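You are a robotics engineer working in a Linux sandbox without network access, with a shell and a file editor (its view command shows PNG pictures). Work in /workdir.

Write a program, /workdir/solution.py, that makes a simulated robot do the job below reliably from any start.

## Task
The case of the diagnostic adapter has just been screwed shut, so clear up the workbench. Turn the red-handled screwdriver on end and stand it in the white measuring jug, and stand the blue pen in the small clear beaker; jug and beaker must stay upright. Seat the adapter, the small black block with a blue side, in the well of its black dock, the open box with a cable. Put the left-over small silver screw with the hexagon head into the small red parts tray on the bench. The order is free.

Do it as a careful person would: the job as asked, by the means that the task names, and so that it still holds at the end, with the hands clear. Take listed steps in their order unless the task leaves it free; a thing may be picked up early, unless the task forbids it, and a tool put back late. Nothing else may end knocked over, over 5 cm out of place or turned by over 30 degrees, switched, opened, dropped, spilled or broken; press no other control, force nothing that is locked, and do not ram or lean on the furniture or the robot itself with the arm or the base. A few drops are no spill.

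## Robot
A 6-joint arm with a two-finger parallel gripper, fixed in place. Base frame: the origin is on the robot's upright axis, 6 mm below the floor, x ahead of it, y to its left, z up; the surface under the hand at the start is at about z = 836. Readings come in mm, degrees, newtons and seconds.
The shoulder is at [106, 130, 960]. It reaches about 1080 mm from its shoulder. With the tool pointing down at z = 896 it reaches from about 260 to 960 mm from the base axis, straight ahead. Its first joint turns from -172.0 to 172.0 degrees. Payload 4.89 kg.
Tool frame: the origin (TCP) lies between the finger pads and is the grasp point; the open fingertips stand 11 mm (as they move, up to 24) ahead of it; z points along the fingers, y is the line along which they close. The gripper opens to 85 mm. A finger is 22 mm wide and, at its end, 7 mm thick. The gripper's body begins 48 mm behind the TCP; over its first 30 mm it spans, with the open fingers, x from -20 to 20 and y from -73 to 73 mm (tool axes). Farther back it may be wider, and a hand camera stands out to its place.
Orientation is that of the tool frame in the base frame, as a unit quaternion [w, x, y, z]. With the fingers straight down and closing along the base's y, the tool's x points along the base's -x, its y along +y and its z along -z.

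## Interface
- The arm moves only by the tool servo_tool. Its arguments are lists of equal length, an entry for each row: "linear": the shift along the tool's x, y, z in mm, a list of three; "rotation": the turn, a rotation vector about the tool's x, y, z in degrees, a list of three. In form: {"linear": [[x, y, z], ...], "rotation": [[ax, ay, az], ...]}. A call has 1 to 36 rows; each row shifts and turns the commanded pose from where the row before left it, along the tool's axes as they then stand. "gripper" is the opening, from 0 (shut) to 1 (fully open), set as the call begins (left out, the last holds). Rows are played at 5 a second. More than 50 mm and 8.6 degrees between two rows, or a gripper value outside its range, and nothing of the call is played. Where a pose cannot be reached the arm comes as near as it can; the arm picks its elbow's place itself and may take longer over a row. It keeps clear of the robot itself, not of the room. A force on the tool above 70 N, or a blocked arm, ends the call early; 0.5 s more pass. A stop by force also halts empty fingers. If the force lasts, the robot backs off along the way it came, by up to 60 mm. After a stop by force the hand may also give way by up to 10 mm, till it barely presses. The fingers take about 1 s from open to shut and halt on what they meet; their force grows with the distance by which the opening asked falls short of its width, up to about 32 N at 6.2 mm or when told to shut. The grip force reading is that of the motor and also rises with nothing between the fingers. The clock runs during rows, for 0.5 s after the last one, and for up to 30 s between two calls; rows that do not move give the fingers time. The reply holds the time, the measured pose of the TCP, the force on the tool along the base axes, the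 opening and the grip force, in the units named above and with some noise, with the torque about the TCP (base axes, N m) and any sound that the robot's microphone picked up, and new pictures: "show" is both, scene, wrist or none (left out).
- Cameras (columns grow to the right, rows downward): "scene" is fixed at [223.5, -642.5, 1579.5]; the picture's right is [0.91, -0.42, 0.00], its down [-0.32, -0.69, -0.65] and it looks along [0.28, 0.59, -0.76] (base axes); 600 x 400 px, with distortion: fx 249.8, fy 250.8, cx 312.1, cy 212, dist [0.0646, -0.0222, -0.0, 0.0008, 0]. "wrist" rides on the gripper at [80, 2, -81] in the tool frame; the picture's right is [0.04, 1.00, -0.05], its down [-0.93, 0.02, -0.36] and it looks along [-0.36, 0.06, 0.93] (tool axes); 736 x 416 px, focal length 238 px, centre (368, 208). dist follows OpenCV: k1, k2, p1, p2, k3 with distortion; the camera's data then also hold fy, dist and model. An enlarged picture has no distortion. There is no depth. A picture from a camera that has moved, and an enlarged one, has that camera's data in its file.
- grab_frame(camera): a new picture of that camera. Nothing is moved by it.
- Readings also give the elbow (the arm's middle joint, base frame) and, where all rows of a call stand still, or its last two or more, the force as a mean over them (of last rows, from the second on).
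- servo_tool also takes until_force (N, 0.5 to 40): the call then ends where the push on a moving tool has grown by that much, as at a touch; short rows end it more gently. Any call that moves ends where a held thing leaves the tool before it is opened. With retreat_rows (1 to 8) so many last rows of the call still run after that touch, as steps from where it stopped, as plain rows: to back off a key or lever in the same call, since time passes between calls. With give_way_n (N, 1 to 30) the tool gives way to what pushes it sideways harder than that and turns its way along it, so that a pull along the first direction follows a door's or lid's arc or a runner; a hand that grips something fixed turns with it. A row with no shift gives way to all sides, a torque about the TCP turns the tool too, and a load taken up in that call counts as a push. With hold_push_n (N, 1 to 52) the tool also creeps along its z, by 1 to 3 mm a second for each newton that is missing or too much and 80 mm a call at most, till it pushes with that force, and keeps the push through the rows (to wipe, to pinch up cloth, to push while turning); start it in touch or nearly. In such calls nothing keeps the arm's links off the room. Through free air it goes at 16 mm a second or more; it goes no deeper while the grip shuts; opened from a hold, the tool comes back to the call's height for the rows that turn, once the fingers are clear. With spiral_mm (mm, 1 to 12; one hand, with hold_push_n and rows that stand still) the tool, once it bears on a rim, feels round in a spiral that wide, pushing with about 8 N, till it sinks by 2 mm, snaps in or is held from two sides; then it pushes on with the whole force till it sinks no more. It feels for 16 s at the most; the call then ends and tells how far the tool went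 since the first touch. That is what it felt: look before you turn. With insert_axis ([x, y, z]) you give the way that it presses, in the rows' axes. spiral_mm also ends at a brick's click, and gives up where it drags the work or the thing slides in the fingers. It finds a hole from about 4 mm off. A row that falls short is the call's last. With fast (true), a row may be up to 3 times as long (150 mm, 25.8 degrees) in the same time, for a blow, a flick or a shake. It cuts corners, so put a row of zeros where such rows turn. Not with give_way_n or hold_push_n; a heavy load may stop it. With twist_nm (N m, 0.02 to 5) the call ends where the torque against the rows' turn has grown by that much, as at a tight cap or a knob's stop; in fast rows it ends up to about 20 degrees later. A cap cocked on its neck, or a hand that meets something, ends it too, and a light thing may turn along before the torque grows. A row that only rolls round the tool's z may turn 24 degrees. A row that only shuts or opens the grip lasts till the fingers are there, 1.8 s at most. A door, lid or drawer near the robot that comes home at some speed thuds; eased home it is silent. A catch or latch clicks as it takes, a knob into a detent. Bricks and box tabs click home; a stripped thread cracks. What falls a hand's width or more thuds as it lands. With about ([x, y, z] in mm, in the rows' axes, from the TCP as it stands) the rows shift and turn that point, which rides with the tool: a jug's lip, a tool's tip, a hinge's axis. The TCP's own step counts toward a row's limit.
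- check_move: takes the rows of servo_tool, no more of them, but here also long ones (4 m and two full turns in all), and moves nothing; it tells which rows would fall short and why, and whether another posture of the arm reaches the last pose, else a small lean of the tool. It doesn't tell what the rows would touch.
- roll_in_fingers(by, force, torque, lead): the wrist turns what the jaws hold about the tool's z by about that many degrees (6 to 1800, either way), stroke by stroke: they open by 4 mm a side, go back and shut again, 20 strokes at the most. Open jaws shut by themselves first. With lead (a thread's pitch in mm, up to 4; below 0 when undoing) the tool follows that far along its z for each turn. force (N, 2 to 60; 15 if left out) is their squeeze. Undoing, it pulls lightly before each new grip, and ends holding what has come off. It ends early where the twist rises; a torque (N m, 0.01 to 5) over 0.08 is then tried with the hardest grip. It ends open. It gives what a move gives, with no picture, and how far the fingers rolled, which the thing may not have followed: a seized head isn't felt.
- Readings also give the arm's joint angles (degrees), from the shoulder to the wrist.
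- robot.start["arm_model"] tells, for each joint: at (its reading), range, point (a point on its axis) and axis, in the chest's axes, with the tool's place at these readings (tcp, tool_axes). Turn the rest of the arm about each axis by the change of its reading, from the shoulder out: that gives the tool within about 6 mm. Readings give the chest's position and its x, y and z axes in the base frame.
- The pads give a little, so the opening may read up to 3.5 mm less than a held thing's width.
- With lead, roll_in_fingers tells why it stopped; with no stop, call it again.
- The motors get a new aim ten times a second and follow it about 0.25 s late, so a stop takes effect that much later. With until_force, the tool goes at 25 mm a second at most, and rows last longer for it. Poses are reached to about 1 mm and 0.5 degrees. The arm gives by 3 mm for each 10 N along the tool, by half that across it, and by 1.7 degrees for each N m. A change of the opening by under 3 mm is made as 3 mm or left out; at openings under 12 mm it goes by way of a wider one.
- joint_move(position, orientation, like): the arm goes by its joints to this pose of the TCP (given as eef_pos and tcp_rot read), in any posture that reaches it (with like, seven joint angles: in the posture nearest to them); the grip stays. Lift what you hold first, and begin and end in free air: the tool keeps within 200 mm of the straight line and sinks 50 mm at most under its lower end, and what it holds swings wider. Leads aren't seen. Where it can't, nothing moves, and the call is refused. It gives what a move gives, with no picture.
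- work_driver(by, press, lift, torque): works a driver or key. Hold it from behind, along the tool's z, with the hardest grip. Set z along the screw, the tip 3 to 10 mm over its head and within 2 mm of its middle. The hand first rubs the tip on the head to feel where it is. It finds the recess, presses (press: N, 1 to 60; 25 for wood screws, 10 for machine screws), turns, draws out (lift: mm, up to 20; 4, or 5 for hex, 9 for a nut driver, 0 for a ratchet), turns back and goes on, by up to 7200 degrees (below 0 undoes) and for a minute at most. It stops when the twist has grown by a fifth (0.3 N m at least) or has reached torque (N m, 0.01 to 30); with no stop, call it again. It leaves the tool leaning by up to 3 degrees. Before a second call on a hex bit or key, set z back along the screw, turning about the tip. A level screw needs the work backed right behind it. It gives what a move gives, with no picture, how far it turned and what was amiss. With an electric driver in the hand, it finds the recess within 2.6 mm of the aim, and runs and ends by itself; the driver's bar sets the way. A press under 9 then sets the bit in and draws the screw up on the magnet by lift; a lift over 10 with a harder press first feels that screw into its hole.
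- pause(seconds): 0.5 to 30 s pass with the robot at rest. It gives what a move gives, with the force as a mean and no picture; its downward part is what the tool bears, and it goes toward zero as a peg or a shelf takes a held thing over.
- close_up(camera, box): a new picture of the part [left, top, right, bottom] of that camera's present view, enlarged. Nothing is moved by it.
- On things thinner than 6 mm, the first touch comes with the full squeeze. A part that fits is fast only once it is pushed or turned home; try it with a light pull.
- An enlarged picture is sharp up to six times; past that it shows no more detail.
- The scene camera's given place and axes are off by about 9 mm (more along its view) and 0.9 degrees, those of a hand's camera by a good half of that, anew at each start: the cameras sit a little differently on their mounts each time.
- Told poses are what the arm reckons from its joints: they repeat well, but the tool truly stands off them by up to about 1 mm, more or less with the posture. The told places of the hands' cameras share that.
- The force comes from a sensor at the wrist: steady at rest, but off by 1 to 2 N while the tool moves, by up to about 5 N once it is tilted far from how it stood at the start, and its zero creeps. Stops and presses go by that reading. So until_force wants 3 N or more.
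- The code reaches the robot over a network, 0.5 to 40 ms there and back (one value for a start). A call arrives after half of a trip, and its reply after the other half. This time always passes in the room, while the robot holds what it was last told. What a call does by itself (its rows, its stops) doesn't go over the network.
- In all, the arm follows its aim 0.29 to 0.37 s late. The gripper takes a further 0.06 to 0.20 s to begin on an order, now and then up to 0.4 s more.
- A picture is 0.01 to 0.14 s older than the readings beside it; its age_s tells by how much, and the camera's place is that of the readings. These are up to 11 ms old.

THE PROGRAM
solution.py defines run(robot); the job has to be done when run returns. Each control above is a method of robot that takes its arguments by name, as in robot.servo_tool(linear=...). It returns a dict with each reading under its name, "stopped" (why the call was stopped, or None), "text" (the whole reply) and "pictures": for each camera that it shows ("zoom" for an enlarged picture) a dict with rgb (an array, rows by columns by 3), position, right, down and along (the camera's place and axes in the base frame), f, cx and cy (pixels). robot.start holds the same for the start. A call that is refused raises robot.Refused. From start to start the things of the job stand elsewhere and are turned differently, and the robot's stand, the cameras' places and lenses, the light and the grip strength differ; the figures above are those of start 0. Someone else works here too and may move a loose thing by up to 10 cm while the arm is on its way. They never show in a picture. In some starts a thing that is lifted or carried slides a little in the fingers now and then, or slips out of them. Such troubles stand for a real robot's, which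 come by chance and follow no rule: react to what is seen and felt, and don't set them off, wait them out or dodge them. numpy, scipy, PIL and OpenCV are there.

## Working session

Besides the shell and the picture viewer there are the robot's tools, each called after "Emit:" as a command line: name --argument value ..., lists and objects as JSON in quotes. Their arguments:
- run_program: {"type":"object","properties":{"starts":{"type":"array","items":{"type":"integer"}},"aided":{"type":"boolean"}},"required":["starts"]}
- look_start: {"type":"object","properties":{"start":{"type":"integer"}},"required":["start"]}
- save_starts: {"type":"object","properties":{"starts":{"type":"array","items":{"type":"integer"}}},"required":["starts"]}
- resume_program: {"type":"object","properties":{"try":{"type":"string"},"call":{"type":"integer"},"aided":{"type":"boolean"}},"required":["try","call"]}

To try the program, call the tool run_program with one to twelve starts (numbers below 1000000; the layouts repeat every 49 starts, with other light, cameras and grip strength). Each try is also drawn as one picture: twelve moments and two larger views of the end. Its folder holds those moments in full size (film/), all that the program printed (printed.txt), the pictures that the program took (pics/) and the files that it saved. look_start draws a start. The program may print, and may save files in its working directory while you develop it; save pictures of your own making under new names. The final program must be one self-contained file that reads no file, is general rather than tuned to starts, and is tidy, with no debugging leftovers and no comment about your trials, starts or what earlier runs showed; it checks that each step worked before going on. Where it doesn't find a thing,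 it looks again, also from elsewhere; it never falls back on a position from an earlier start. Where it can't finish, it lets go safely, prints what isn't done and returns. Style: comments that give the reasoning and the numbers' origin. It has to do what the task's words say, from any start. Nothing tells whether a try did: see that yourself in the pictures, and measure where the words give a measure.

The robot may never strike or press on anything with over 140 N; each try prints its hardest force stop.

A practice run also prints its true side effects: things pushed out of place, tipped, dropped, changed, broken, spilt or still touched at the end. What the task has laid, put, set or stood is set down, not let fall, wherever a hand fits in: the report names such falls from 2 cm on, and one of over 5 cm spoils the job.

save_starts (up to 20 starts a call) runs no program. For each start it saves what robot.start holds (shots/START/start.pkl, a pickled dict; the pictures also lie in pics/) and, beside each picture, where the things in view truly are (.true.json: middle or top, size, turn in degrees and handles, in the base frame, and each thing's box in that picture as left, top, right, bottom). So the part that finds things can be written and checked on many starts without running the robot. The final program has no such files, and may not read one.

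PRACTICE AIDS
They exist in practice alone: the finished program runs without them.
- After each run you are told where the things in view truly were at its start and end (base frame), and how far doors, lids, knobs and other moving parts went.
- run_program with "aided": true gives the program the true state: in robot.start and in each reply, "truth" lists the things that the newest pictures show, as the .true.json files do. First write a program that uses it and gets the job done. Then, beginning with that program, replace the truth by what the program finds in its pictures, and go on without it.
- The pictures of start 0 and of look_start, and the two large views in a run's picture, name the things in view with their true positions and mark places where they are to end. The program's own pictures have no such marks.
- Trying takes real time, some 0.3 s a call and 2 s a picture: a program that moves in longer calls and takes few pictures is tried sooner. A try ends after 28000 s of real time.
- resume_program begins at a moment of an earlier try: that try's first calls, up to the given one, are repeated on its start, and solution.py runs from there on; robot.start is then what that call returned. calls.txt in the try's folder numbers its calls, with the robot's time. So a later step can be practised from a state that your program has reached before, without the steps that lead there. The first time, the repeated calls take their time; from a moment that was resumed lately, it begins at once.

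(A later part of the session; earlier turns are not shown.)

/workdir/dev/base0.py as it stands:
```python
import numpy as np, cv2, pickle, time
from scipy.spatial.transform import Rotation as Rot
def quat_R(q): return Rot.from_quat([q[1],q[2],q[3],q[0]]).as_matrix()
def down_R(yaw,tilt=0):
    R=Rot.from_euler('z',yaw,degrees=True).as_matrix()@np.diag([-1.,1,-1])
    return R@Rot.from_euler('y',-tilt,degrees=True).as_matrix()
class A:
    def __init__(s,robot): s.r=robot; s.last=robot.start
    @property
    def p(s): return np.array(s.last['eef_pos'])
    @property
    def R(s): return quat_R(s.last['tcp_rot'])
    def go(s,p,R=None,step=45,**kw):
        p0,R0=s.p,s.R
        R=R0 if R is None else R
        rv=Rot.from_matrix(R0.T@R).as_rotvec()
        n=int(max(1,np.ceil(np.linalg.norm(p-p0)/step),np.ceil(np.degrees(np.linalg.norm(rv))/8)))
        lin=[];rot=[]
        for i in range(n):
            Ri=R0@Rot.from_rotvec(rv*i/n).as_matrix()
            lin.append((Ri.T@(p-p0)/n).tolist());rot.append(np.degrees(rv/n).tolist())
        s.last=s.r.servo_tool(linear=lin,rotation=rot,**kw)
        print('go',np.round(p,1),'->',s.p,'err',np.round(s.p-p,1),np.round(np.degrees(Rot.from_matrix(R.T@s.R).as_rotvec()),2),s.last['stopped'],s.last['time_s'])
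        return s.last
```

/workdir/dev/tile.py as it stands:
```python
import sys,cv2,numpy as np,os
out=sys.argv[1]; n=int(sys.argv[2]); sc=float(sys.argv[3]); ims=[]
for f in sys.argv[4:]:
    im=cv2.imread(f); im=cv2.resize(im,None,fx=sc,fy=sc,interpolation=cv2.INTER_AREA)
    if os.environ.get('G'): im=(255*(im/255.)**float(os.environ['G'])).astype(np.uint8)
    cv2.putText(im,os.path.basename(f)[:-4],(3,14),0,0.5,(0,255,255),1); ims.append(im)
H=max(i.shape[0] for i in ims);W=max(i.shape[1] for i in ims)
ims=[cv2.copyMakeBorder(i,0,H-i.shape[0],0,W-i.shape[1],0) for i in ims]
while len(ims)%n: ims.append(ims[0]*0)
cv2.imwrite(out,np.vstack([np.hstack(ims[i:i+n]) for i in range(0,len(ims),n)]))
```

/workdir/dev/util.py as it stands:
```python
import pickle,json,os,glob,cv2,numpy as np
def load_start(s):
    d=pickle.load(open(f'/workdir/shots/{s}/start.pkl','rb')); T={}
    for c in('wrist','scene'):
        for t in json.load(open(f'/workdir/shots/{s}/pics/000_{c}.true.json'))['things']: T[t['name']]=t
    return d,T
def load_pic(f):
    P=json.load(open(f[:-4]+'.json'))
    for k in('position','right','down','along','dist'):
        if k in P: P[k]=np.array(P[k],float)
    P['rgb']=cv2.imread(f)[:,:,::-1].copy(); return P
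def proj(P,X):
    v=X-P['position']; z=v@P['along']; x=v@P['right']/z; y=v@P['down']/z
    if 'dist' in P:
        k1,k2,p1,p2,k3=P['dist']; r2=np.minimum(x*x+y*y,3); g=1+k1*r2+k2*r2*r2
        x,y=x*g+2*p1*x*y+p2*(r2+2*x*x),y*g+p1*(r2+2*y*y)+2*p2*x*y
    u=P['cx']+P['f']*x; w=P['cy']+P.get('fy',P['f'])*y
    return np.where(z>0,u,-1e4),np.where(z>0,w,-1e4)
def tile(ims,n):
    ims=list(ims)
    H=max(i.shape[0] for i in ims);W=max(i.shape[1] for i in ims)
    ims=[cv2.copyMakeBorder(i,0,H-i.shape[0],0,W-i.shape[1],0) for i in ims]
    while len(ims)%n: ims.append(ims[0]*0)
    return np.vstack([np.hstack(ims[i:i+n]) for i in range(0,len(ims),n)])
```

Emit:
run_program --starts '[1,2]' --aided true

```text
start 1: the program ran to its end; ended at 23 s after 12 calls; force stops 0; side effects: none; picture: runs/004_start1/film.png
truly, at the start (base frame, mm): screwdriver middle [458.0, -41.0, 832.0], turned -45.0 degrees; measuring jug middle [475.0, -540.0, 883.0], turned 16.0 degrees; pen middle [602.0, 114.0, 825.0], turned -117.0 degrees; beaker middle [890.0, -401.0, 858.0], turned -85.0 degrees; diagnostic adapter middle [699.0, 267.0, 845.0], turned -33.0 degrees; adapter dock well top [989.0, 169.0, 829.0], turned -101.0 degrees; adapter dock middle [989.0, 169.0, 836.0], turned -101.0 degrees; eight millimetre bolt middle [448.0, -196.0, 826.0], turned 13.0 degrees; parts tray middle [477.0, 364.0, 835.0], turned 64.0 degrees
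truly, at the end (base frame, mm): screwdriver middle [458.0, -41.0, 832.0], turned -45.0 degrees; measuring jug middle [475.0, -540.0, 883.0], turned 16.0 degrees; pen middle [602.0, 114.0, 825.0], turned -117.0 degrees; beaker middle [890.0, -401.0, 858.0], turned -85.0 degrees; diagnostic adapter middle [699.0, 267.0, 845.0], turned -33.0 degrees; adapter dock well top [989.0, 169.0, 829.0], turned -101.0 degrees; adapter dock middle [989.0, 169.0, 836.0], turned -101.0 degrees; eight millimetre bolt middle [448.0, -196.0, 826.0], turned 13.0 degrees; parts tray middle [477.0, 364.0, 835.0], turned 64.0 degrees; computer power key middle [736.0, -521.0, 979.0], slid to -0.0 (shut 0.0, open 4.0); small computer middle [844.0, -517.0, 980.0], turned -88.0 degrees; sanitiser pump middle [916.0, -129.0, 1005.0], slid to -0.0 (shut 0.0, open 13.0); car key middle [735.0, -409.0, 828.0], turned -8.0 degrees; report sheet middle [760.0, -195.0, 820.0], its own corners [[659.0, -346.0, 820.0], [869.0, -341.0, 821.0], [862.0, -44.0, 821.0], [652.0, -49.0, 820.0]], 100% lying open
truly, parts that move: computer power key slides from 0 (shut) to 4 (open) mm: -0 at the start, -0 to -0 on the way, -0 at the end; sanitiser pump slides from 0 (shut) to 13 (open) mm: -0 at the start, -0 to -0 on the way, -0 at the end
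go [ 262.9 -435.  1260. ] err [-0.3  0.2 -0.2] [-0.06 -0.1   0.09] None 2.9 [-81.3, -1.9, 0.0, 74.5, 72.7, 89.9, -16.2]
go [ 486.  -298.3 1260. ] err [-0.1  0.3 -0.7] [-0.07  0.14 -0.31] None 5.1 [-49.9, 4.0, 0.0, 68.5, 72.3, 90.0, -15.2]
go [ 578.   -45.3 1260. ] err [ 0.5 -0.5 -0.3] [-0.11  0.    0.16] None 7.4 [-20.0, 3.9, 0.0, 68.6, 72.5, 89.9, -14.9]
go [ 531.3  219.8 1260. ] err [-0.3  0.5 -1.7] [ 0.14 -0.09  0.04] None 9.6 [10.2, 3.7, 0.0, 69.0, 72.9, 90.1, -14.7]
go [ 394.2  398.3 1260. ] err [-0.1  0.1  0.4] [-0.05  0.1  -0.05] None 11.7 [35.0, 3.9, 0.0, 68.4, 72.2, 89.9, -15.0]
go [ 700.1  112.9 1260. ] err [ 0.3 -0.8  0.5] [-0.12 -0.32  0.13] None 15.2 [-1.9, 24.3, 0.0, 42.5, 67.0, 90.1, 38.1]
go [ 622.9 -325.  1260. ] err [1.7 0.2 0.3] [-0.21  0.54 -0.17] None 18.2 [-41.6, 25.2, 0.0, 40.9, 65.8, 90.4, -61.8]
go [ 622.9 -325.  1220. ] err [ 0.1 -0.   0.7] [-0.23  0.06 -0.03] None 20.7 [-44.3, 6.5, 0.0, 81.0, 111.9, 83.7, -13.1]
[623.0, -325.0, 1220.6] [0.209, 0.252, 0.943, -0.054]
[623.0, -325.0, 1220.6] [0.209, 0.252, 0.943, -0.054]
[623.0, -325.0, 1220.6] [0.209, 0.252, 0.943, -0.054]

start 2: the program ran to its end; ended at 23 s after 12 calls; force stops 0; side effects: none; picture: runs/004_start2/film.png
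truly, at the start (base frame, mm): screwdriver middle [516.0, -204.0, 845.0], turned 51.0 degrees; measuring jug middle [268.0, -434.0, 895.0], turned -27.0 degrees; pen middle [567.0, -247.0, 837.0], turned 51.0 degrees; beaker middle [660.0, -860.0, 870.0], turned 129.0 degrees; diagnostic adapter middle [697.0, -139.0, 858.0], turned -42.0 degrees; adapter dock well top [923.0, -156.0, 842.0], turned 135.0 degrees; adapter dock middle [923.0, -156.0, 849.0], turned 135.0 degrees; eight millimetre bolt middle [321.0, -269.0, 839.0], turned 126.0 degrees; parts tray middle [787.0, -19.0, 848.0], turned 57.0 degrees; computer power key middle [311.0, -709.0, 992.0], slid to -0.0 (shut 0.0, open 4.0); sanitiser pump middle [724.0, -583.0, 1017.0], slid to -0.0 (shut 0.0, open 13.0)
truly, at the end (base frame, mm): screwdriver middle [516.0, -204.0, 845.0], turned 51.0 degrees; measuring jug middle [268.0, -434.0, 895.0], turned -27.0 degrees; pen middle [567.0, -247.0, 837.0], turned 51.0 degrees; beaker middle [660.0, -860.0, 870.0], turned 129.0 degrees; diagnostic adapter middle [697.0, -139.0, 858.0], turned -42.0 degrees; adapter dock well top [923.0, -156.0, 842.0], turned 135.0 degrees; adapter dock middle [923.0, -156.0, 849.0], turned 135.0 degrees; eight millimetre bolt middle [321.0, -269.0, 839.0], turned 126.0 degrees; parts tray middle [787.0, -19.0, 848.0], turned 57.0 degrees; sanitiser pump middle [724.0, -583.0, 1017.0], slid to -0.0 (shut 0.0, open 13.0); sanitiser bottle middle [732.0, -591.0, 910.0], turned -136.0 degrees; report sheet middle [571.0, -510.0, 833.0], its own corners [[391.0, -535.0, 833.0], [534.0, -688.0, 833.0], [751.0, -486.0, 833.0], [608.0, -332.0, 833.0]], 100% lying open; rubber stamp middle [812.0, -486.0, 872.0], turned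 -136.0 degrees
truly, parts that move: computer power key slides from 0 (shut) to 4 (open) mm: -0 at the start, -0 to -0 on the way, -0 at the end; sanitiser pump slides from 0 (shut) to 13 (open) mm: -0 at the start, -0 to -0 on the way, -0 at the end
go [ 262.9 -435.  1260. ] err [-0.1 -0.1  0.1] [0.16 0.04 0.09] None 2.8 [-81.1, -1.8, 0.0, 74.4, 72.6, 90.1, -16.1]
go [ 486.  -298.3 1260. ] err [0.3 1.1 0.3] [-0.33  0.1  -0.2 ] None 5.0 [-50.0, 3.9, 0.0, 68.5, 72.2, 89.7, -15.1]
go [ 578.   -45.3 1260. ] err [ 0.1 -0.3 -1.3] [ 0.22 -0.24  0.16] None 7.3 [-19.9, 3.6, 0.0, 69.1, 73.0, 90.1, -14.8]
go [ 531.3  219.8 1260. ] err [-1.2 -0.4  0.3] [-0.1   0.45  0.04] None 9.5 [10.1, 4.0, 0.0, 68.4, 72.0, 90.0, -14.8]
go [ 394.2  398.3 1260. ] err [-0.6 -0.4 -0.7] [0.1  0.05 0.1 ] None 11.5 [35.1, 3.7, 0.0, 68.9, 72.6, 90.1, -14.8]
go [ 700.1  112.9 1260. ] err [1.9 1.7 0.3] [-0.25 -0.03 -0.23] None 14.9 [-1.8, 24.6, 0.0, 42.0, 66.8, 89.7, 37.9]
go [ 622.9 -325.  1260. ] err [ 1.  -0.2 -0.2] [-0.21 -0.15 -0.17] None 18.0 [-41.9, 24.8, 0.0, 41.7, 66.3, 89.8, -62.1]
go [ 622.9 -325.  1220. ] err [-0.3  0.3  0.1] [ 0.01 -0.25 -0.19] None 20.4 [-44.2, 6.4, 0.0, 81.4, 112.3, 84.0, -13.1]
[622.7, -324.7, 1220.0] [0.211, 0.251, 0.943, -0.057]
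[622.7, -324.7, 1220.0] [0.211, 0.251, 0.943, -0.057]
[622.7, -324.7, 1220.0] [0.211, 0.251, 0.943, -0.057]
```

```bash
cd /workdir; ls runs runs/*start2; cat runs/*start1/printed.txt; python3 dev/tile.py /tmp/a.png 3 0.8 runs/*start1/pics/*wrist.png
```

```text
runs:
003_start0
004_start1
004_start2

runs/004_start2:
calls.txt
film
film.png
log.pkl
pics
printed.txt
solution.py
go [ 262.9 -435.  1260. ] err [-0.3  0.2 -0.2] [-0.06 -0.1   0.09] None 2.9 [-81.3, -1.9, 0.0, 74.5, 72.7, 89.9, -16.2]
go [ 486.  -298.3 1260. ] err [-0.1  0.3 -0.7] [-0.07  0.14 -0.31] None 5.1 [-49.9, 4.0, 0.0, 68.5, 72.3, 90.0, -15.2]
go [ 578.   -45.3 1260. ] err [ 0.5 -0.5 -0.3] [-0.11  0.    0.16] None 7.4 [-20.0, 3.9, 0.0, 68.6, 72.5, 89.9, -14.9]
go [ 531.3  219.8 1260. ] err [-0.3  0.5 -1.7] [ 0.14 -0.09  0.04] None 9.6 [10.2, 3.7, 0.0, 69.0, 72.9, 90.1, -14.7]
go [ 394.2  398.3 1260. ] err [-0.1  0.1  0.4] [-0.05  0.1  -0.05] None 11.7 [35.0, 3.9, 0.0, 68.4, 72.2, 89.9, -15.0]
go [ 700.1  112.9 1260. ] err [ 0.3 -0.8  0.5] [-0.12 -0.32  0.13] None 15.2 [-1.9, 24.3, 0.0, 42.5, 67.0, 90.1, 38.1]
go [ 622.9 -325.  1260. ] err [1.7 0.2 0.3] [-0.21  0.54 -0.17] None 18.2 [-41.6, 25.2, 0.0, 40.9, 65.8, 90.4, -61.8]
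go [ 622.9 -325.  1220. ] err [ 0.1 -0.   0.7] [-0.23  0.06 -0.03] None 20.7 [-44.3, 6.5, 0.0, 81.0, 111.9, 83.7, -13.1]
[623.0, -325.0, 1220.6] [0.209, 0.252, 0.943, -0.054]
[623.0, -325.0, 1220.6] [0.209, 0.252, 0.943, -0.054]
[623.0, -325.0, 1220.6] [0.209, 0.252, 0.943, -0.054]
```

View /tmp/a.png

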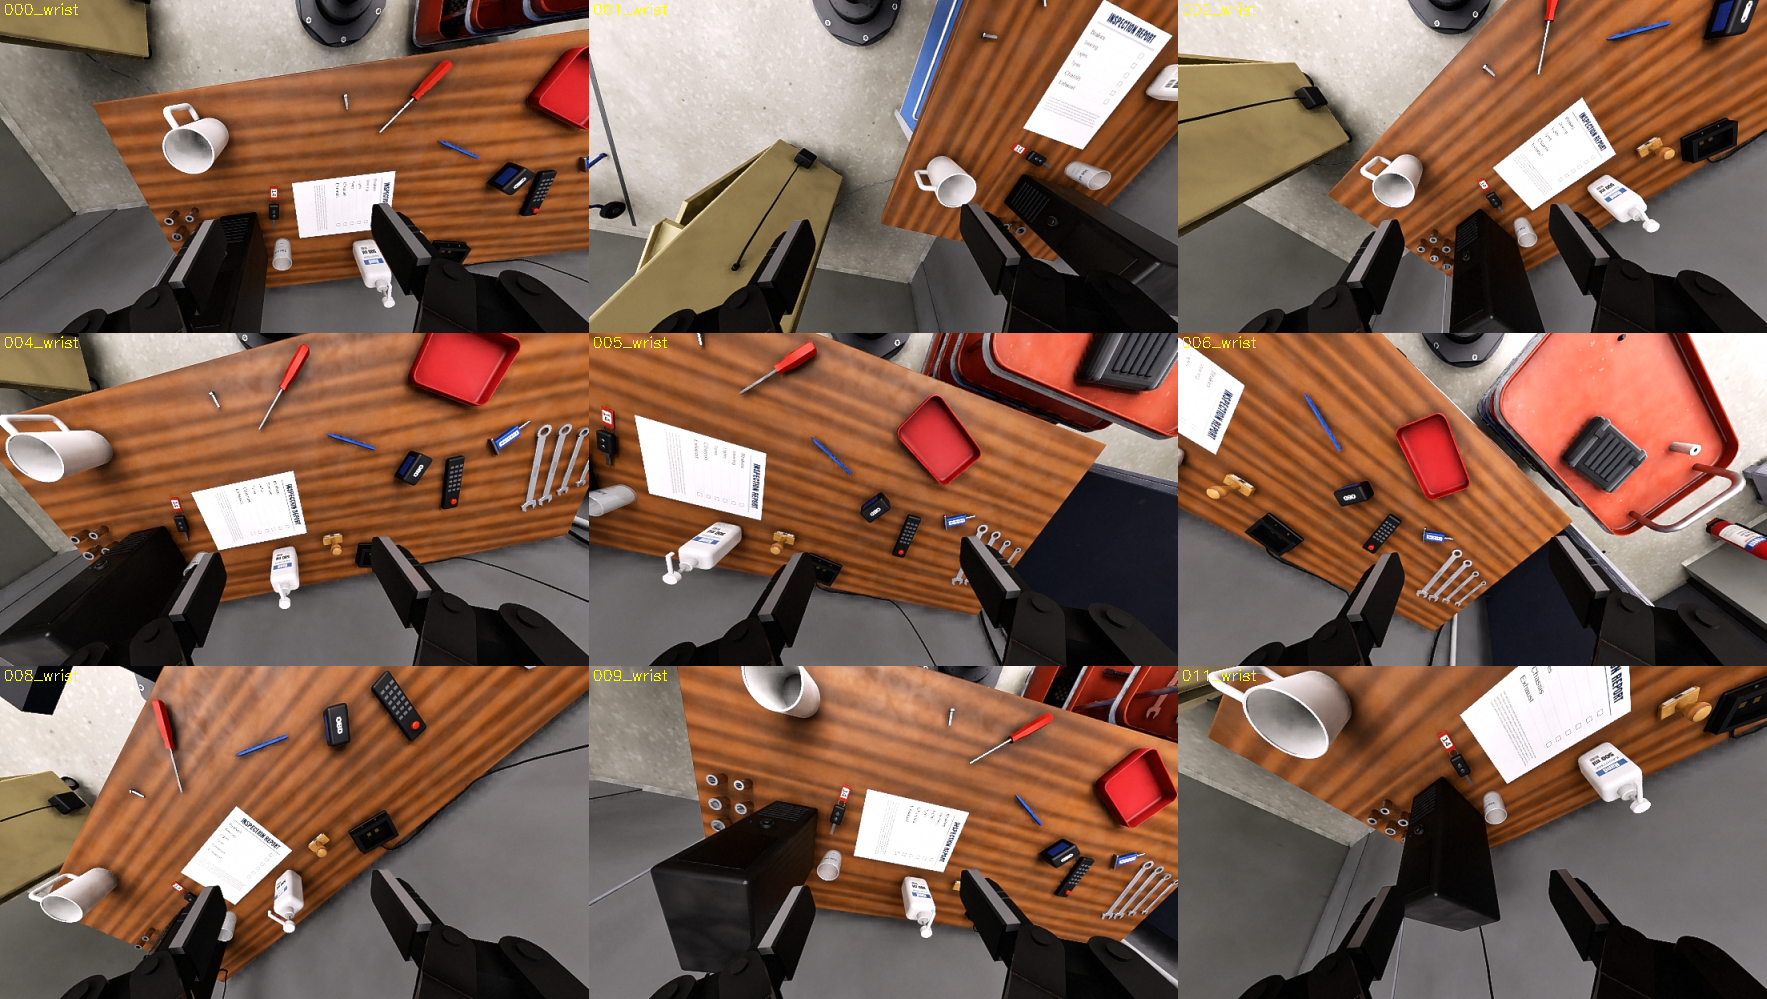

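```bash
cd /workdir; cat > dev/cal0.py <<'E'
import sys; sys.path.insert(0,'dev')
from util import *
import time, itertools
from scipy.spatial.transform import Rotation as Rot
from scipy.optimize import least_squares
np.set_printoptions(precision=2,suppress=True,linewidth=200)
def feats(P):
    g=cv2.cvtColor(P['rgb'],cv2.COLOR_RGB2GRAY)
    k,d=cv2.SIFT_create(contrastThreshold=0.02,enable_precise_upscale=True).detectAndCompute(g,None)
    uv=np.array([p.pt for p in k])+0.5
    ray=np.c_[(uv-[P['cx'],P['cy']])/P['f'],np.ones(len(uv))]
    d=np.sqrt(d/d.sum(1,keepdims=True))
    return ray/np.linalg.norm(ray,axis=1,keepdims=True),d
def meet(o1,d1,o2,d2):
    n=np.cross(d1,d2); s=np.linalg.norm(n,axis=1); b=o2-o1
    t1=(np.cross(b,d2)*n).sum(1)/s**2; t2=(np.cross(b,d1)*n).sum(1)/s**2
    return (b*n).sum(1)/s,t1,t2,s
for run in sys.argv[1:]:
    log=pickle.load(open(run+'/log.pkl','rb'))
    Ps=[l['pictures']['wrist'] for l in log if 'wrist' in l['pictures']]
    T={t['name']:t for l in log for t in l['truth']}
    t0=time.time()
    F=[feats(P) for P in Ps]; Rs=np.array([np.c_[P['right'],P['down'],P['along']] for P in Ps]); Os=np.array([P['position'] for P in Ps])
    I=[];J=[];A=[];B=[]
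    for i,j in itertools.combinations(range(len(Ps)),2):
        for m,n in cv2.BFMatcher().knnMatch(F[i][1],F[j][1],k=2):
            if m.distance<0.8*n.distance: I.append(i);J.append(j);A.append(F[i][0][m.queryIdx]);B.append(F[j][0][m.trainIdx])
    I,J,A,B=map(np.array,(I,J,A,B))
    def geo(x):
        R=Rs@Rot.from_rotvec(np.radians(x[:3])).as_matrix(); O=Os+Rs@x[3:]
        d1=np.einsum('nij,nj->ni',R[I],A);d2=np.einsum('nij,nj->ni',R[J],B)
        g,t1,t2,s=meet(O[I],d1,O[J],d2)
        return g/np.hypot(t1,t2)*240,t1,t2,s,O[I]+d1*t1[:,None]
    e,t1,t2,s,X=geo(np.zeros(6)); k=(abs(e)<10)&(t1>200)&(t2>200)&(t1<1600)&(t2<1600)&(s>0.1)
    I,J,A,B=I[k],J[k],A[k],B[k]
    r=least_squares(lambda x:geo(x)[0],np.zeros(6),loss='soft_l1',f_scale=0.3)
    r=least_squares(lambda x:geo(x)[0],r.x,loss='cauchy',f_scale=0.3)
    e,t1,t2,s,X=geo(r.x)
    print(run,k.sum(),len(k),r.x,'med',np.median(abs(e)),'sd',np.sqrt(np.diag(np.linalg.inv(r.jac.T@r.jac)))*0.3,time.time()-t0)
    z=X[abs(e)<0.6,2]; print(np.histogram(z,np.arange(810,850,1))[0],T['pen']['foot_top_z'],T['report sheet'])
E
python3 dev/cal0.py runs/004*
```

```text
runs/004_start1 2119 3501 [ 0.47 -0.25 -0.24 -1.12 -1.49  0.28] med 0.2132619167954345 sd [0.03 0.02 0.01 0.22 0.39 0.34] 0.6495826244354248
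[ 10  19  17  16  38  47  52  84 124 182 177 146  91  78  67  36  37  36  21  24  12  17   6  11  13  16   8  14  12  10   6   4   5   3   2   3   2   1   1] [820.0, 829.0] {'name': 'report sheet', 'centre': [760.0, -195.0, 820.0], 'corners': [[869.0, -341.0, 821.0], [862.0, -44.0, 821.0], [652.0, -49.0, 820.0], [659.0, -346.0, 820.0]], 'top_z': 821.0, 'own_corners': [[659.0, -346.0, 820.0], [869.0, -341.0, 821.0], [862.0, -44.0, 821.0], [652.0, -49.0, 820.0]], 'lies_open': 1.0}
runs/004_start2 1965 3120 [-0.24 -0.4   0.26 -3.58  1.63 -5.37] med 0.1964734419479689 sd [0.02 0.02 0.01 0.23 0.36 0.33] 0.6378958225250244
[  1   0   1   1   0   0   0   1   0   0   0   5   4   2  12   7  12  24  27  54  83  84 110 165 132  89  64  45  52  34  29  25  17  23  15  21   5  10  16] [833.0, 842.0] {'name': 'report sheet', 'centre': [571.0, -510.0, 833.0], 'corners': [[534.0, -688.0, 833.0], [751.0, -486.0, 833.0], [608.0, -332.0, 833.0], [391.0, -535.0, 833.0]], 'top_z': 834.0, 'own_corners': [[391.0, -535.0, 833.0], [534.0, -688.0, 833.0], [751.0, -486.0, 833.0], [608.0, -332.0, 833.0]], 'lies_open': 1.0}
```

```bash
cd /workdir; cat > dev/ortho0.py <<'E'
import sys; sys.path.insert(0,'dev')
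from util import *
out=[]
for run,yaw in zip(sys.argv[1:],(2,-46)):
    log=pickle.load(open(run+'/log.pkl','rb'))
    Ps=[l['pictures']['wrist'] for l in log if 'wrist' in l['pictures']]
    T={t['name']:t for l in log for t in l['truth']}; z=T['pen']['foot_top_z'][0]
    v,u=np.meshgrid(np.arange(-900,900,1.),np.arange(300,1200,1.))
    c,s=np.cos(np.radians(yaw)),np.sin(np.radians(yaw))
    X=np.dstack([c*u-s*v,s*u+c*v,u*0+z])
    L=[]
    for P in Ps:
        a,b=proj(P,X); im=cv2.remap(P['rgb'],(a-.5).astype('f'),(b-.5).astype('f'),cv2.INTER_LINEAR).astype('f')
        im[(a<1)|(a>735)|(b<1)|(b>390)|((b>235)&(abs(a-368)>70))]=np.nan; L.append(im)
    out.append(np.nan_to_num(np.nanmedian(L,0)).astype(np.uint8)[:,:,::-1])
cv2.imwrite('/tmp/a.png',cv2.resize(np.vstack(out),None,fx=.7,fy=.7,interpolation=cv2.INTER_AREA))
E
python3 -W ignore dev/ortho0.py runs/004*
```

```text
(no output)
```

View /tmp/a.png

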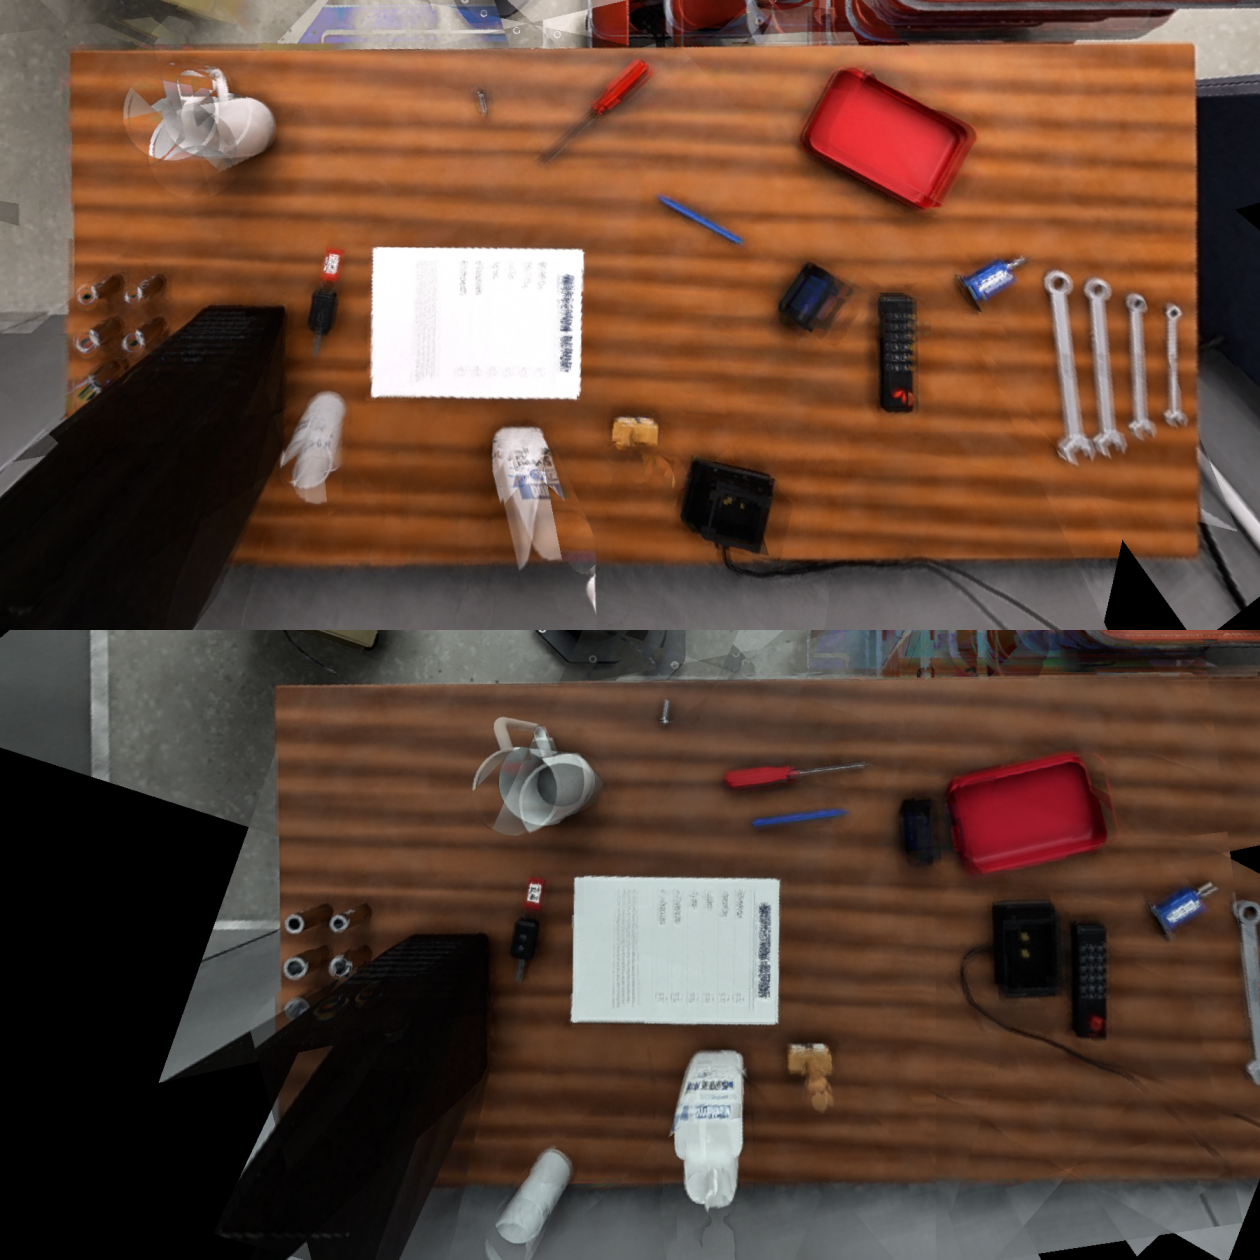

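```bash
cd /workdir; cat > dev/benchframe.py <<'E'
import sys; sys.path.insert(0,'dev')
from util import *
log=pickle.load(open('runs/004_start1/log.pkl','rb'))
Ps=[l['pictures']['wrist'] for l in log if 'wrist' in l['pictures']]
def ortho(Ps,z,yaw,us,vs):
    v,u=np.meshgrid(vs,us); c,s=np.cos(np.radians(yaw)),np.sin(np.radians(yaw))
    X=np.dstack([c*u-s*v,s*u+c*v,u*0+z]); L=[]
    for P in Ps:
        a,b=proj(P,X); im=cv2.remap(P['rgb'],(a-.5).astype('f'),(b-.5).astype('f'),cv2.INTER_LINEAR).astype('f')
        H,W=P['rgb'].shape[:2]; bad=(a<1)|(a>W-1)|(b<1)|(b>H-1)
        if W>700: bad|=(b>390)|((b>235)&(abs(a-368)>70))
        im[bad]=np.nan; L.append(im)
    return np.nanmedian(L,0)
def feat(im):
    r,g,b=im[...,0]+3,im[...,1]+3,im[...,2]+3
    wood=(r/g>1.3)&(g/b>1.1)&(r/g<2.6)
    return np.where(np.isnan(r),0,wood*2.-1).astype('f')
Y=1.35
tm=ortho(Ps,820,Y,np.arange(300,1200,3.),np.arange(-900,900,3.)); ft=feat(tm)
big=np.nan_to_num(ortho(Ps,820,Y,np.arange(300,1200,1.),np.arange(-900,900,1.))).astype(np.uint8)[:,:,::-1]//2+60
big=cv2.copyMakeBorder(big,400,0,0,0,0)
B={}
for s in range(40):
    d,T=load_start(s); z=T['pen']['foot_top_z'][0]; best=None
    def tr(yaws):
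        global best
        for yaw in yaws:
            f=feat(ortho([d['pictures']['wrist']],z,yaw,np.arange(90,1410,3.),np.arange(-1299,1500,3.)))+0.3*feat(ortho([d['pictures']['scene']],z,yaw,np.arange(90,1410,3.),np.arange(-1299,1500,3.)))
            m=cv2.matchTemplate(f,ft,cv2.TM_CCORR); _,sc,_,loc=cv2.minMaxLoc(m)
            if best is None or sc>best[0]: best=(sc,yaw,90+3*loc[1]-300,-1299+3*loc[0]+900)
    tr(np.arange(-64,16,4.)); tr(best[1]+np.arange(-3,3.1,.5))
    _,yaw,du,dv=best; c,sn=np.cos(np.radians(yaw)),np.sin(np.radians(yaw))
    tb=lambda p:(c*p[0]+sn*p[1]-du,-sn*p[0]+c*p[1]-dv)
    B[s]=(yaw,du,dv)
    px=lambda p:(int(tb(p)[1]+900),int(tb(p)[0]+100))
    cv2.putText(big,str(s),px((60,0)),0,.5,(255,255,255),1)
    for n,col in(('beaker',(255,255,0)),('adapter dock',(0,255,255)),('diagnostic adapter',(255,0,255)),('pen',(255,80,0)),('screwdriver',(0,0,255)),('measuring jug',(255,255,255)),('eight millimetre bolt',(0,255,0)),('parts tray',(0,0,120))):
        t=T[n]; a=np.radians(t['yaw']); e=np.array([np.cos(a),np.sin(a)])*t['size'][0]/2; cc=np.array(t['centre'][:2])
        if n=='beaker': cv2.circle(big,px(cc),29,col,1)
        else: cv2.line(big,px(cc-e),px(cc+e),col,2)
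        if n in('beaker','adapter dock','diagnostic adapter'): cv2.putText(big,str(s),px(cc),0,.55,col,1)
    print(s,yaw,np.round(tb((60,0))),'beaker',np.round(tb(T['beaker']['centre'])),end=' | ')
json.dump(B,open('dev/benchframes.json','w'))
cv2.imwrite('/tmp/a.png',cv2.resize(big,None,fx=.85,fy=.85,interpolation=cv2.INTER_AREA))
E
python3 -W ignore dev/benchframe.py
```

```text
Still running in the background as job /tmp/bash_jobs.1000/c936a9e4caa2 (pid 1566).
```

View /tmp/a.png

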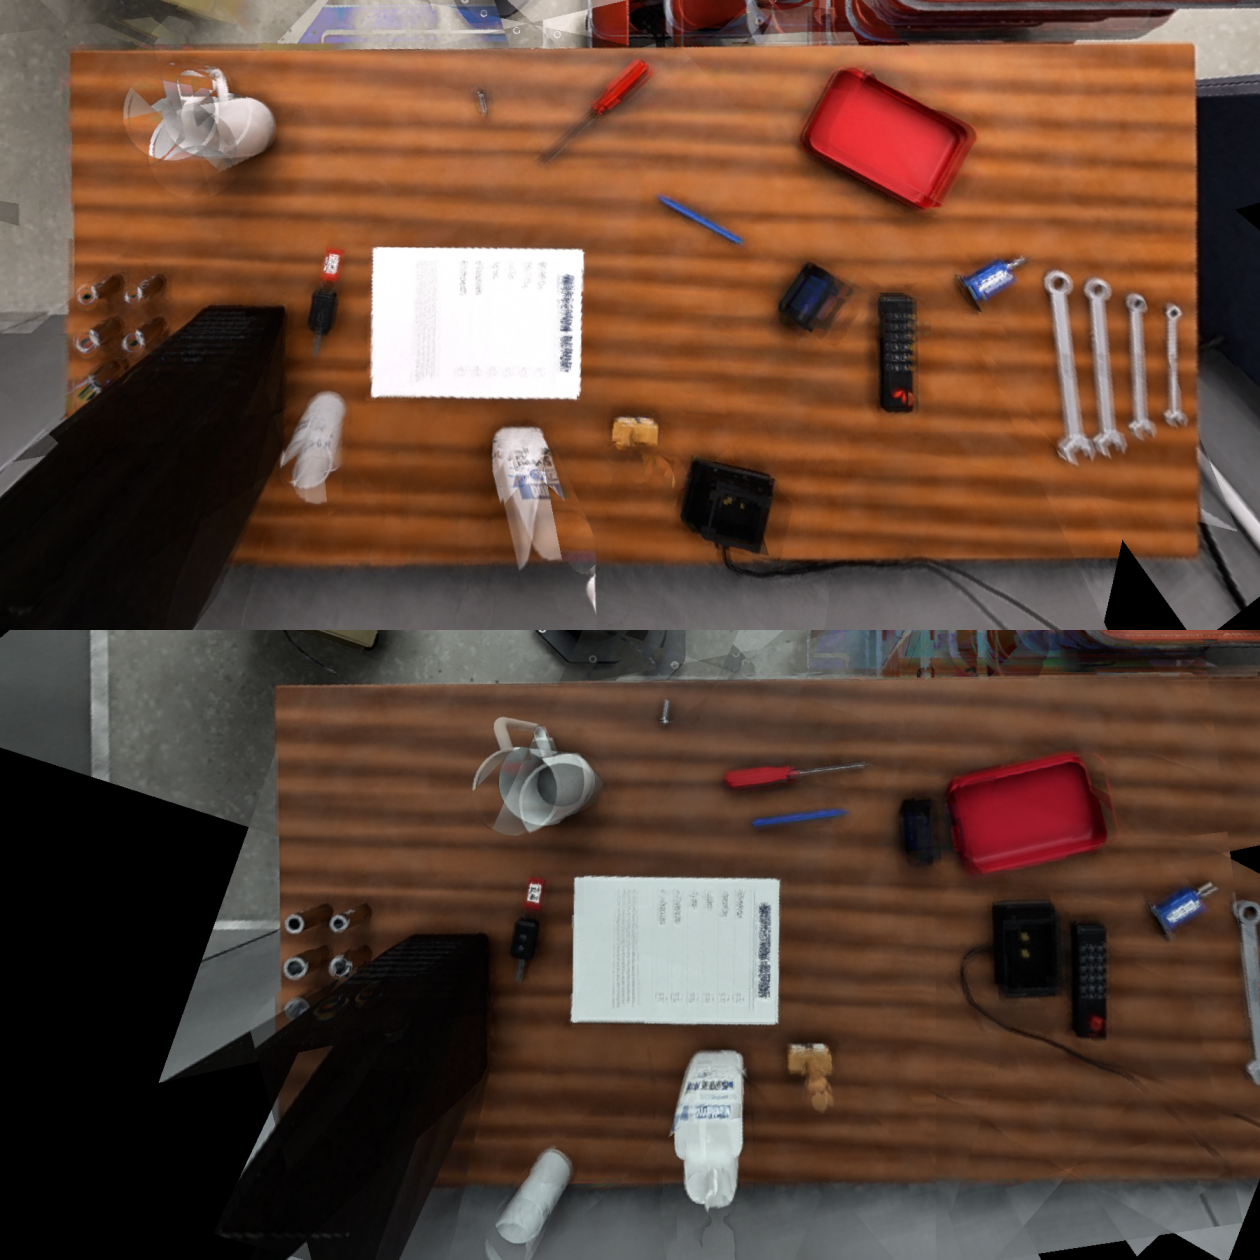

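```bash
cd /workdir; top -bn1 | head -12; cat /tmp/bash_jobs.1000/c936a9e4caa2/std*; ls /tmp/bash_jobs.1000/c936a9e4caa2
```

```text
top - 08:22:50 up 40 min,  0 users,  load average: 1.00, 1.00, 0.72
Tasks: 84 total, 2 running, 82 sleep, 0 d-sleep, 0 stopped, 0 zombie
%Cpu(s): 50.0 us,  0.0 sy,  0.0 ni, 50.0 id,  0.0 wa,  0.0 hi,  0.0 si,  0.0 st 
MiB Mem :   3984.7 total,   3339.8 free,    474.5 used,    388.6 buff/cache     
MiB Swap:      0.0 total,      0.0 free,      0.0 used.   3510.3 avail Mem 

  PID USER      PR  NI    VIRT    RES    SHR S  %CPU  %MEM     TIME+ COMMAND
 1569 agent     20   0  509204 158368  32216 R  99.2   3.9  16:44.73 python3.13
    1 root      10 -10   65100  13284  10140 S   0.0   0.3   0:05.59 process_a+
    2 root      20   0       0      0      0 S   0.0   0.0   0:00.00 kthreadd
    3 root      20   0       0      0      0 S   0.0   0.0   0:00.00 pool_work+
    4 root       0 -20       0      0      0 I   0.0   0.0   0:00.00 kworker/R+
pid
stderr
stdout
waiter
```

```bash
cd /workdir; kill -- -$(cat /tmp/bash_jobs.1000/c936a9e4caa2/pid); sed -i 's/return np.nanmedian(L,0)/return np.nanmedian(L,0) if len(L)>1 else L[0]/' dev/benchframe.py; time python3 -W ignore dev/benchframe.py
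```

```text
0 -41.5 [ 135. -260.] beaker [ 948. -307.] | 1 1.5 [60. -2.] beaker [ 879. -424.] | 2 -48.0 [  49. -258.] beaker [1090. -388.] | 3 -44.0 [  46. -237.] beaker [ 961. -367.] | 4 -45.0 [  90. -261.] beaker [ 930. -328.] | 5 -7.0 [66. 85.] beaker [ 924. -289.] | 6 -47.5 [  74. -280.] beaker [1013. -412.] | 7 -1.5 [168. -64.] beaker [1001. -487.] | 8 -7.5 [119. -19.] beaker [ 975. -335.] | 9 -40.0 [ 106. -264.] beaker [ 975. -231.] | 10 -43.0 [  35. -262.] beaker [ 939. -381.] | 11 -41.5 [  51. -260.] beaker [ 954. -326.] | 12 -51.0 [  32. -256.] beaker [ 911. -257.] | 13 -40.0 [109.   3.] beaker [ 942. -377.] | 14 -43.0 [ 119. -295.] beaker [1034. -191.] | 15 -48.5 [  88. -282.] beaker [1052. -182.] | 16 1.5 [156. -38.] beaker [1023. -303.] | 17 -43.5 [  83. -235.] beaker [ 932. -357.] | 18 -43.5 [ 131. -124.] beaker [ 955. -367.] | 19 -44.0 [  28. -237.] beaker [ 959. -342.] | 20 -38.5 [ 104. -275.] beaker [1009. -283.] | 21 -6.5 [129.  34.] beaker [ 933. -427.] | 22 5.0 [168.  22.] beaker [1073. -323.] | 23 5.5 [156. -54.] beaker [1015. -469.] | 24 -46.5 [  83. -202.] beaker [1004. -310.] | 25 -42.5 [113.   5.] beaker [1014. -373.] | 26 -53.0 [  27. -228.] beaker [ 921. -258.] | 27 -43.0 [ 116. -214.] beaker [1009. -455.] | 28 -6.5 [141. -32.] beaker [ 919. -385.] | 29 -38.5 [  68. -236.] beaker [1060. -419.] | 30 -47.5 [  47. -262.] beaker [ 966. -256.] | 31 -2.0 [174. -94.] beaker [ 938. -406.] | 32 -49.0 [ 114. -228.] beaker [1034. -368.] | 33 -39.0 [  62. -256.] beaker [1007. -262.] | 34 -50.5 [ 74. -32.] beaker [ 986. -340.] | 35 -39.0 [131.  -1.] beaker [1028. -364.] | 36 -5.0 [105.  -4.] beaker [ 959. -361.] | 37 -47.0 [ 128. -121.] beaker [1035. -294.] | 38 -51.5 [  58. -244.] beaker [ 917. -347.] | 39 -45.0 [  90. -204.] beaker [ 893. -401.] | 
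real	0m54.506s
user	0m47.324s
sys	0m10.311s
```

View /tmp/a.png

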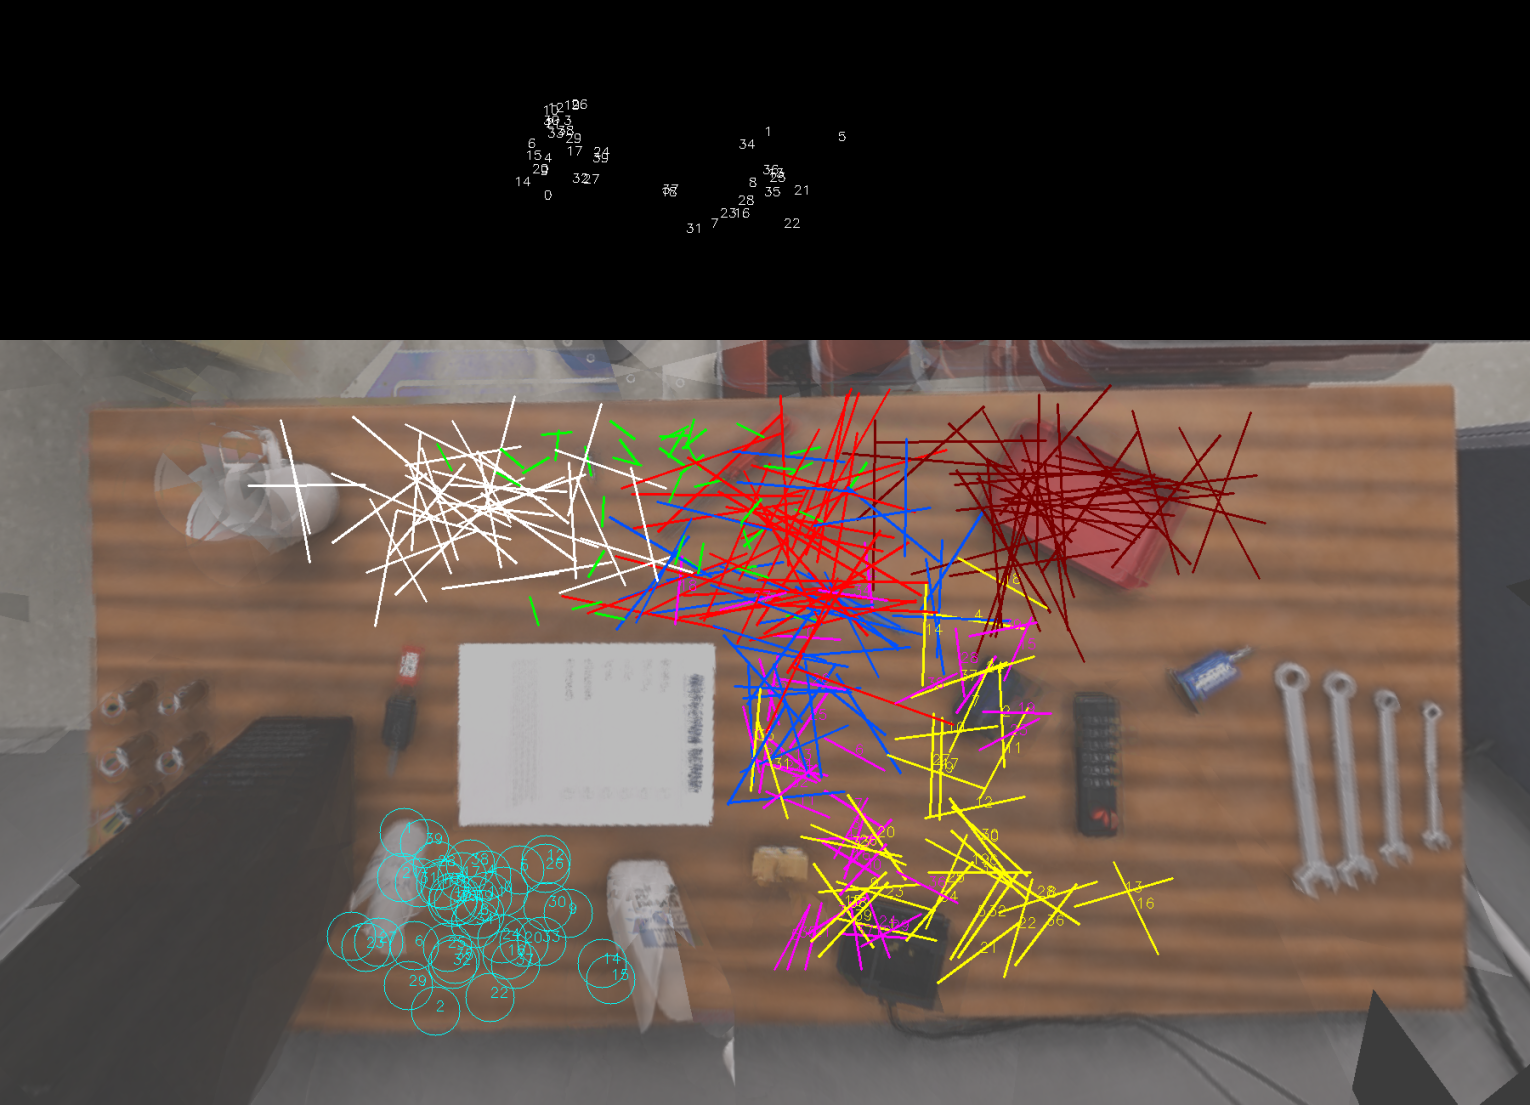

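```bash
cd /workdir; cat dev/base0.py > solution.py; cat >> solution.py <<'E'
def go(s,p,R,settle=2,**kw):
    p=np.array(p,float)
    p0,R0=s.cp,s.cR
    rv=Rot.from_matrix(R0.T@R).as_rotvec()
    n=int(max(1,np.ceil(np.linalg.norm(p-p0)/45),np.ceil(np.degrees(np.linalg.norm(rv))/8)))
    lin=[];rot=[]
    for i in range(n):
        Ri=R0@Rot.from_rotvec(rv*i/n).as_matrix()
        lin.append((Ri.T@(p-p0)/n).tolist());rot.append(np.degrees(rv/n).tolist())
    lin+=[[0,0,0]]*settle; rot+=[[0,0,0]]*settle
    s.last=s.r.servo_tool(linear=lin,rotation=rot,**kw); s.cp,s.cR=p,R
    print('go',np.round(p,1),'err',np.round(s.p-p,1),np.round(np.degrees(Rot.from_matrix(R.T@s.R).as_rotvec()),2),s.last['stopped'],s.last['time_s'],s.last['joint angles'],s.last['force'],s.last['finger_gap'])
    return s.last
def run(robot):
    a=A(robot); log=[robot.start]; a.cp,a.cR=a.p,a.R
    S=robot.start['pictures']['scene']
    def zoom(h=190):
        c=a.p-a.R[:,2]*110;P=S
        v=c-P['position']; u=P['cx']+P['f']*v@P['right']/(v@P['along']); w=P['cy']+P['f']*v@P['down']/(v@P['along'])
        h=h*P['f']/(v@P['along'])
        z=robot.close_up(camera='scene',box=[max(0,int(u-h)),max(0,int(w-h)),min(600,int(u+h)),min(400,int(w+h))]); z.update({k:a.last[k] for k in('eef_pos','tcp_rot','joint angles','finger_gap')}); log.append(z)
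    log.append(go(a,[560,-100,1250],down_R(-10,50),show='wrist'))
    log.append(go(a,[560,100,1350],down_R(-10,60),show='wrist'))
    log.append(go(a,[520,-100,1350],down_R(-70,60),show='wrist'))
    log.append(go(a,[520,-100,1350],down_R(-110,65),show='wrist'))
    log.append(go(a,[600,-200,1250],down_R(-120,60),show='wrist'))
    log.append(go(a,[600,-200,1200],down_R(-120,25),show='wrist'))
    log.append(go(a,[600,-200,1000],down_R(-25,0),show='both')); zoom()
    log.append(go(a,[600,-200,1000],down_R(65,0),show='both')); zoom()
    log.append(go(a,[600,-200,1000],down_R(65,0),gripper=0.1,settle=6,show='wrist')); zoom()
    log.append(go(a,[450,-280,880],down_R(-25,0),gripper=0.35,show='wrist'))
    r=go(a,[450,-280,835],down_R(-25,0),settle=0,until_force=4); print(r['text'])
    print(robot.pause(seconds=0.5)['text'])
    r=robot.servo_tool(linear=[[0,0,-2],[0,0,0],[0,0,0]],rotation=[[0,0,0]]*3); print(r['eef_pos'],r['mean force'])
    r=robot.servo_tool(linear=[[0,0,-2],[0,0,0],[0,0,0]],rotation=[[0,0,0]]*3); print(r['eef_pos'],r['mean force'])
    r=robot.servo_tool(linear=[[0,0,-20],[0,0,0],[0,0,0]],rotation=[[0,0,0]]*3); print(r['eef_pos'],r['mean force'])
    for i in range(4):
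        r=robot.servo_tool(linear=[[0.5,0,0],[0,0,0],[0,0,0]],rotation=[[0,0,0]]*3); print(r['eef_pos'],r['mean force'])
    r=robot.servo_tool(linear=[[0,0,0]],rotation=[[0,0,0]],gripper=0); print(r['text'])
    pickle.dump(log,open('log.pkl','wb'))
E
```

```text
(no output)
```

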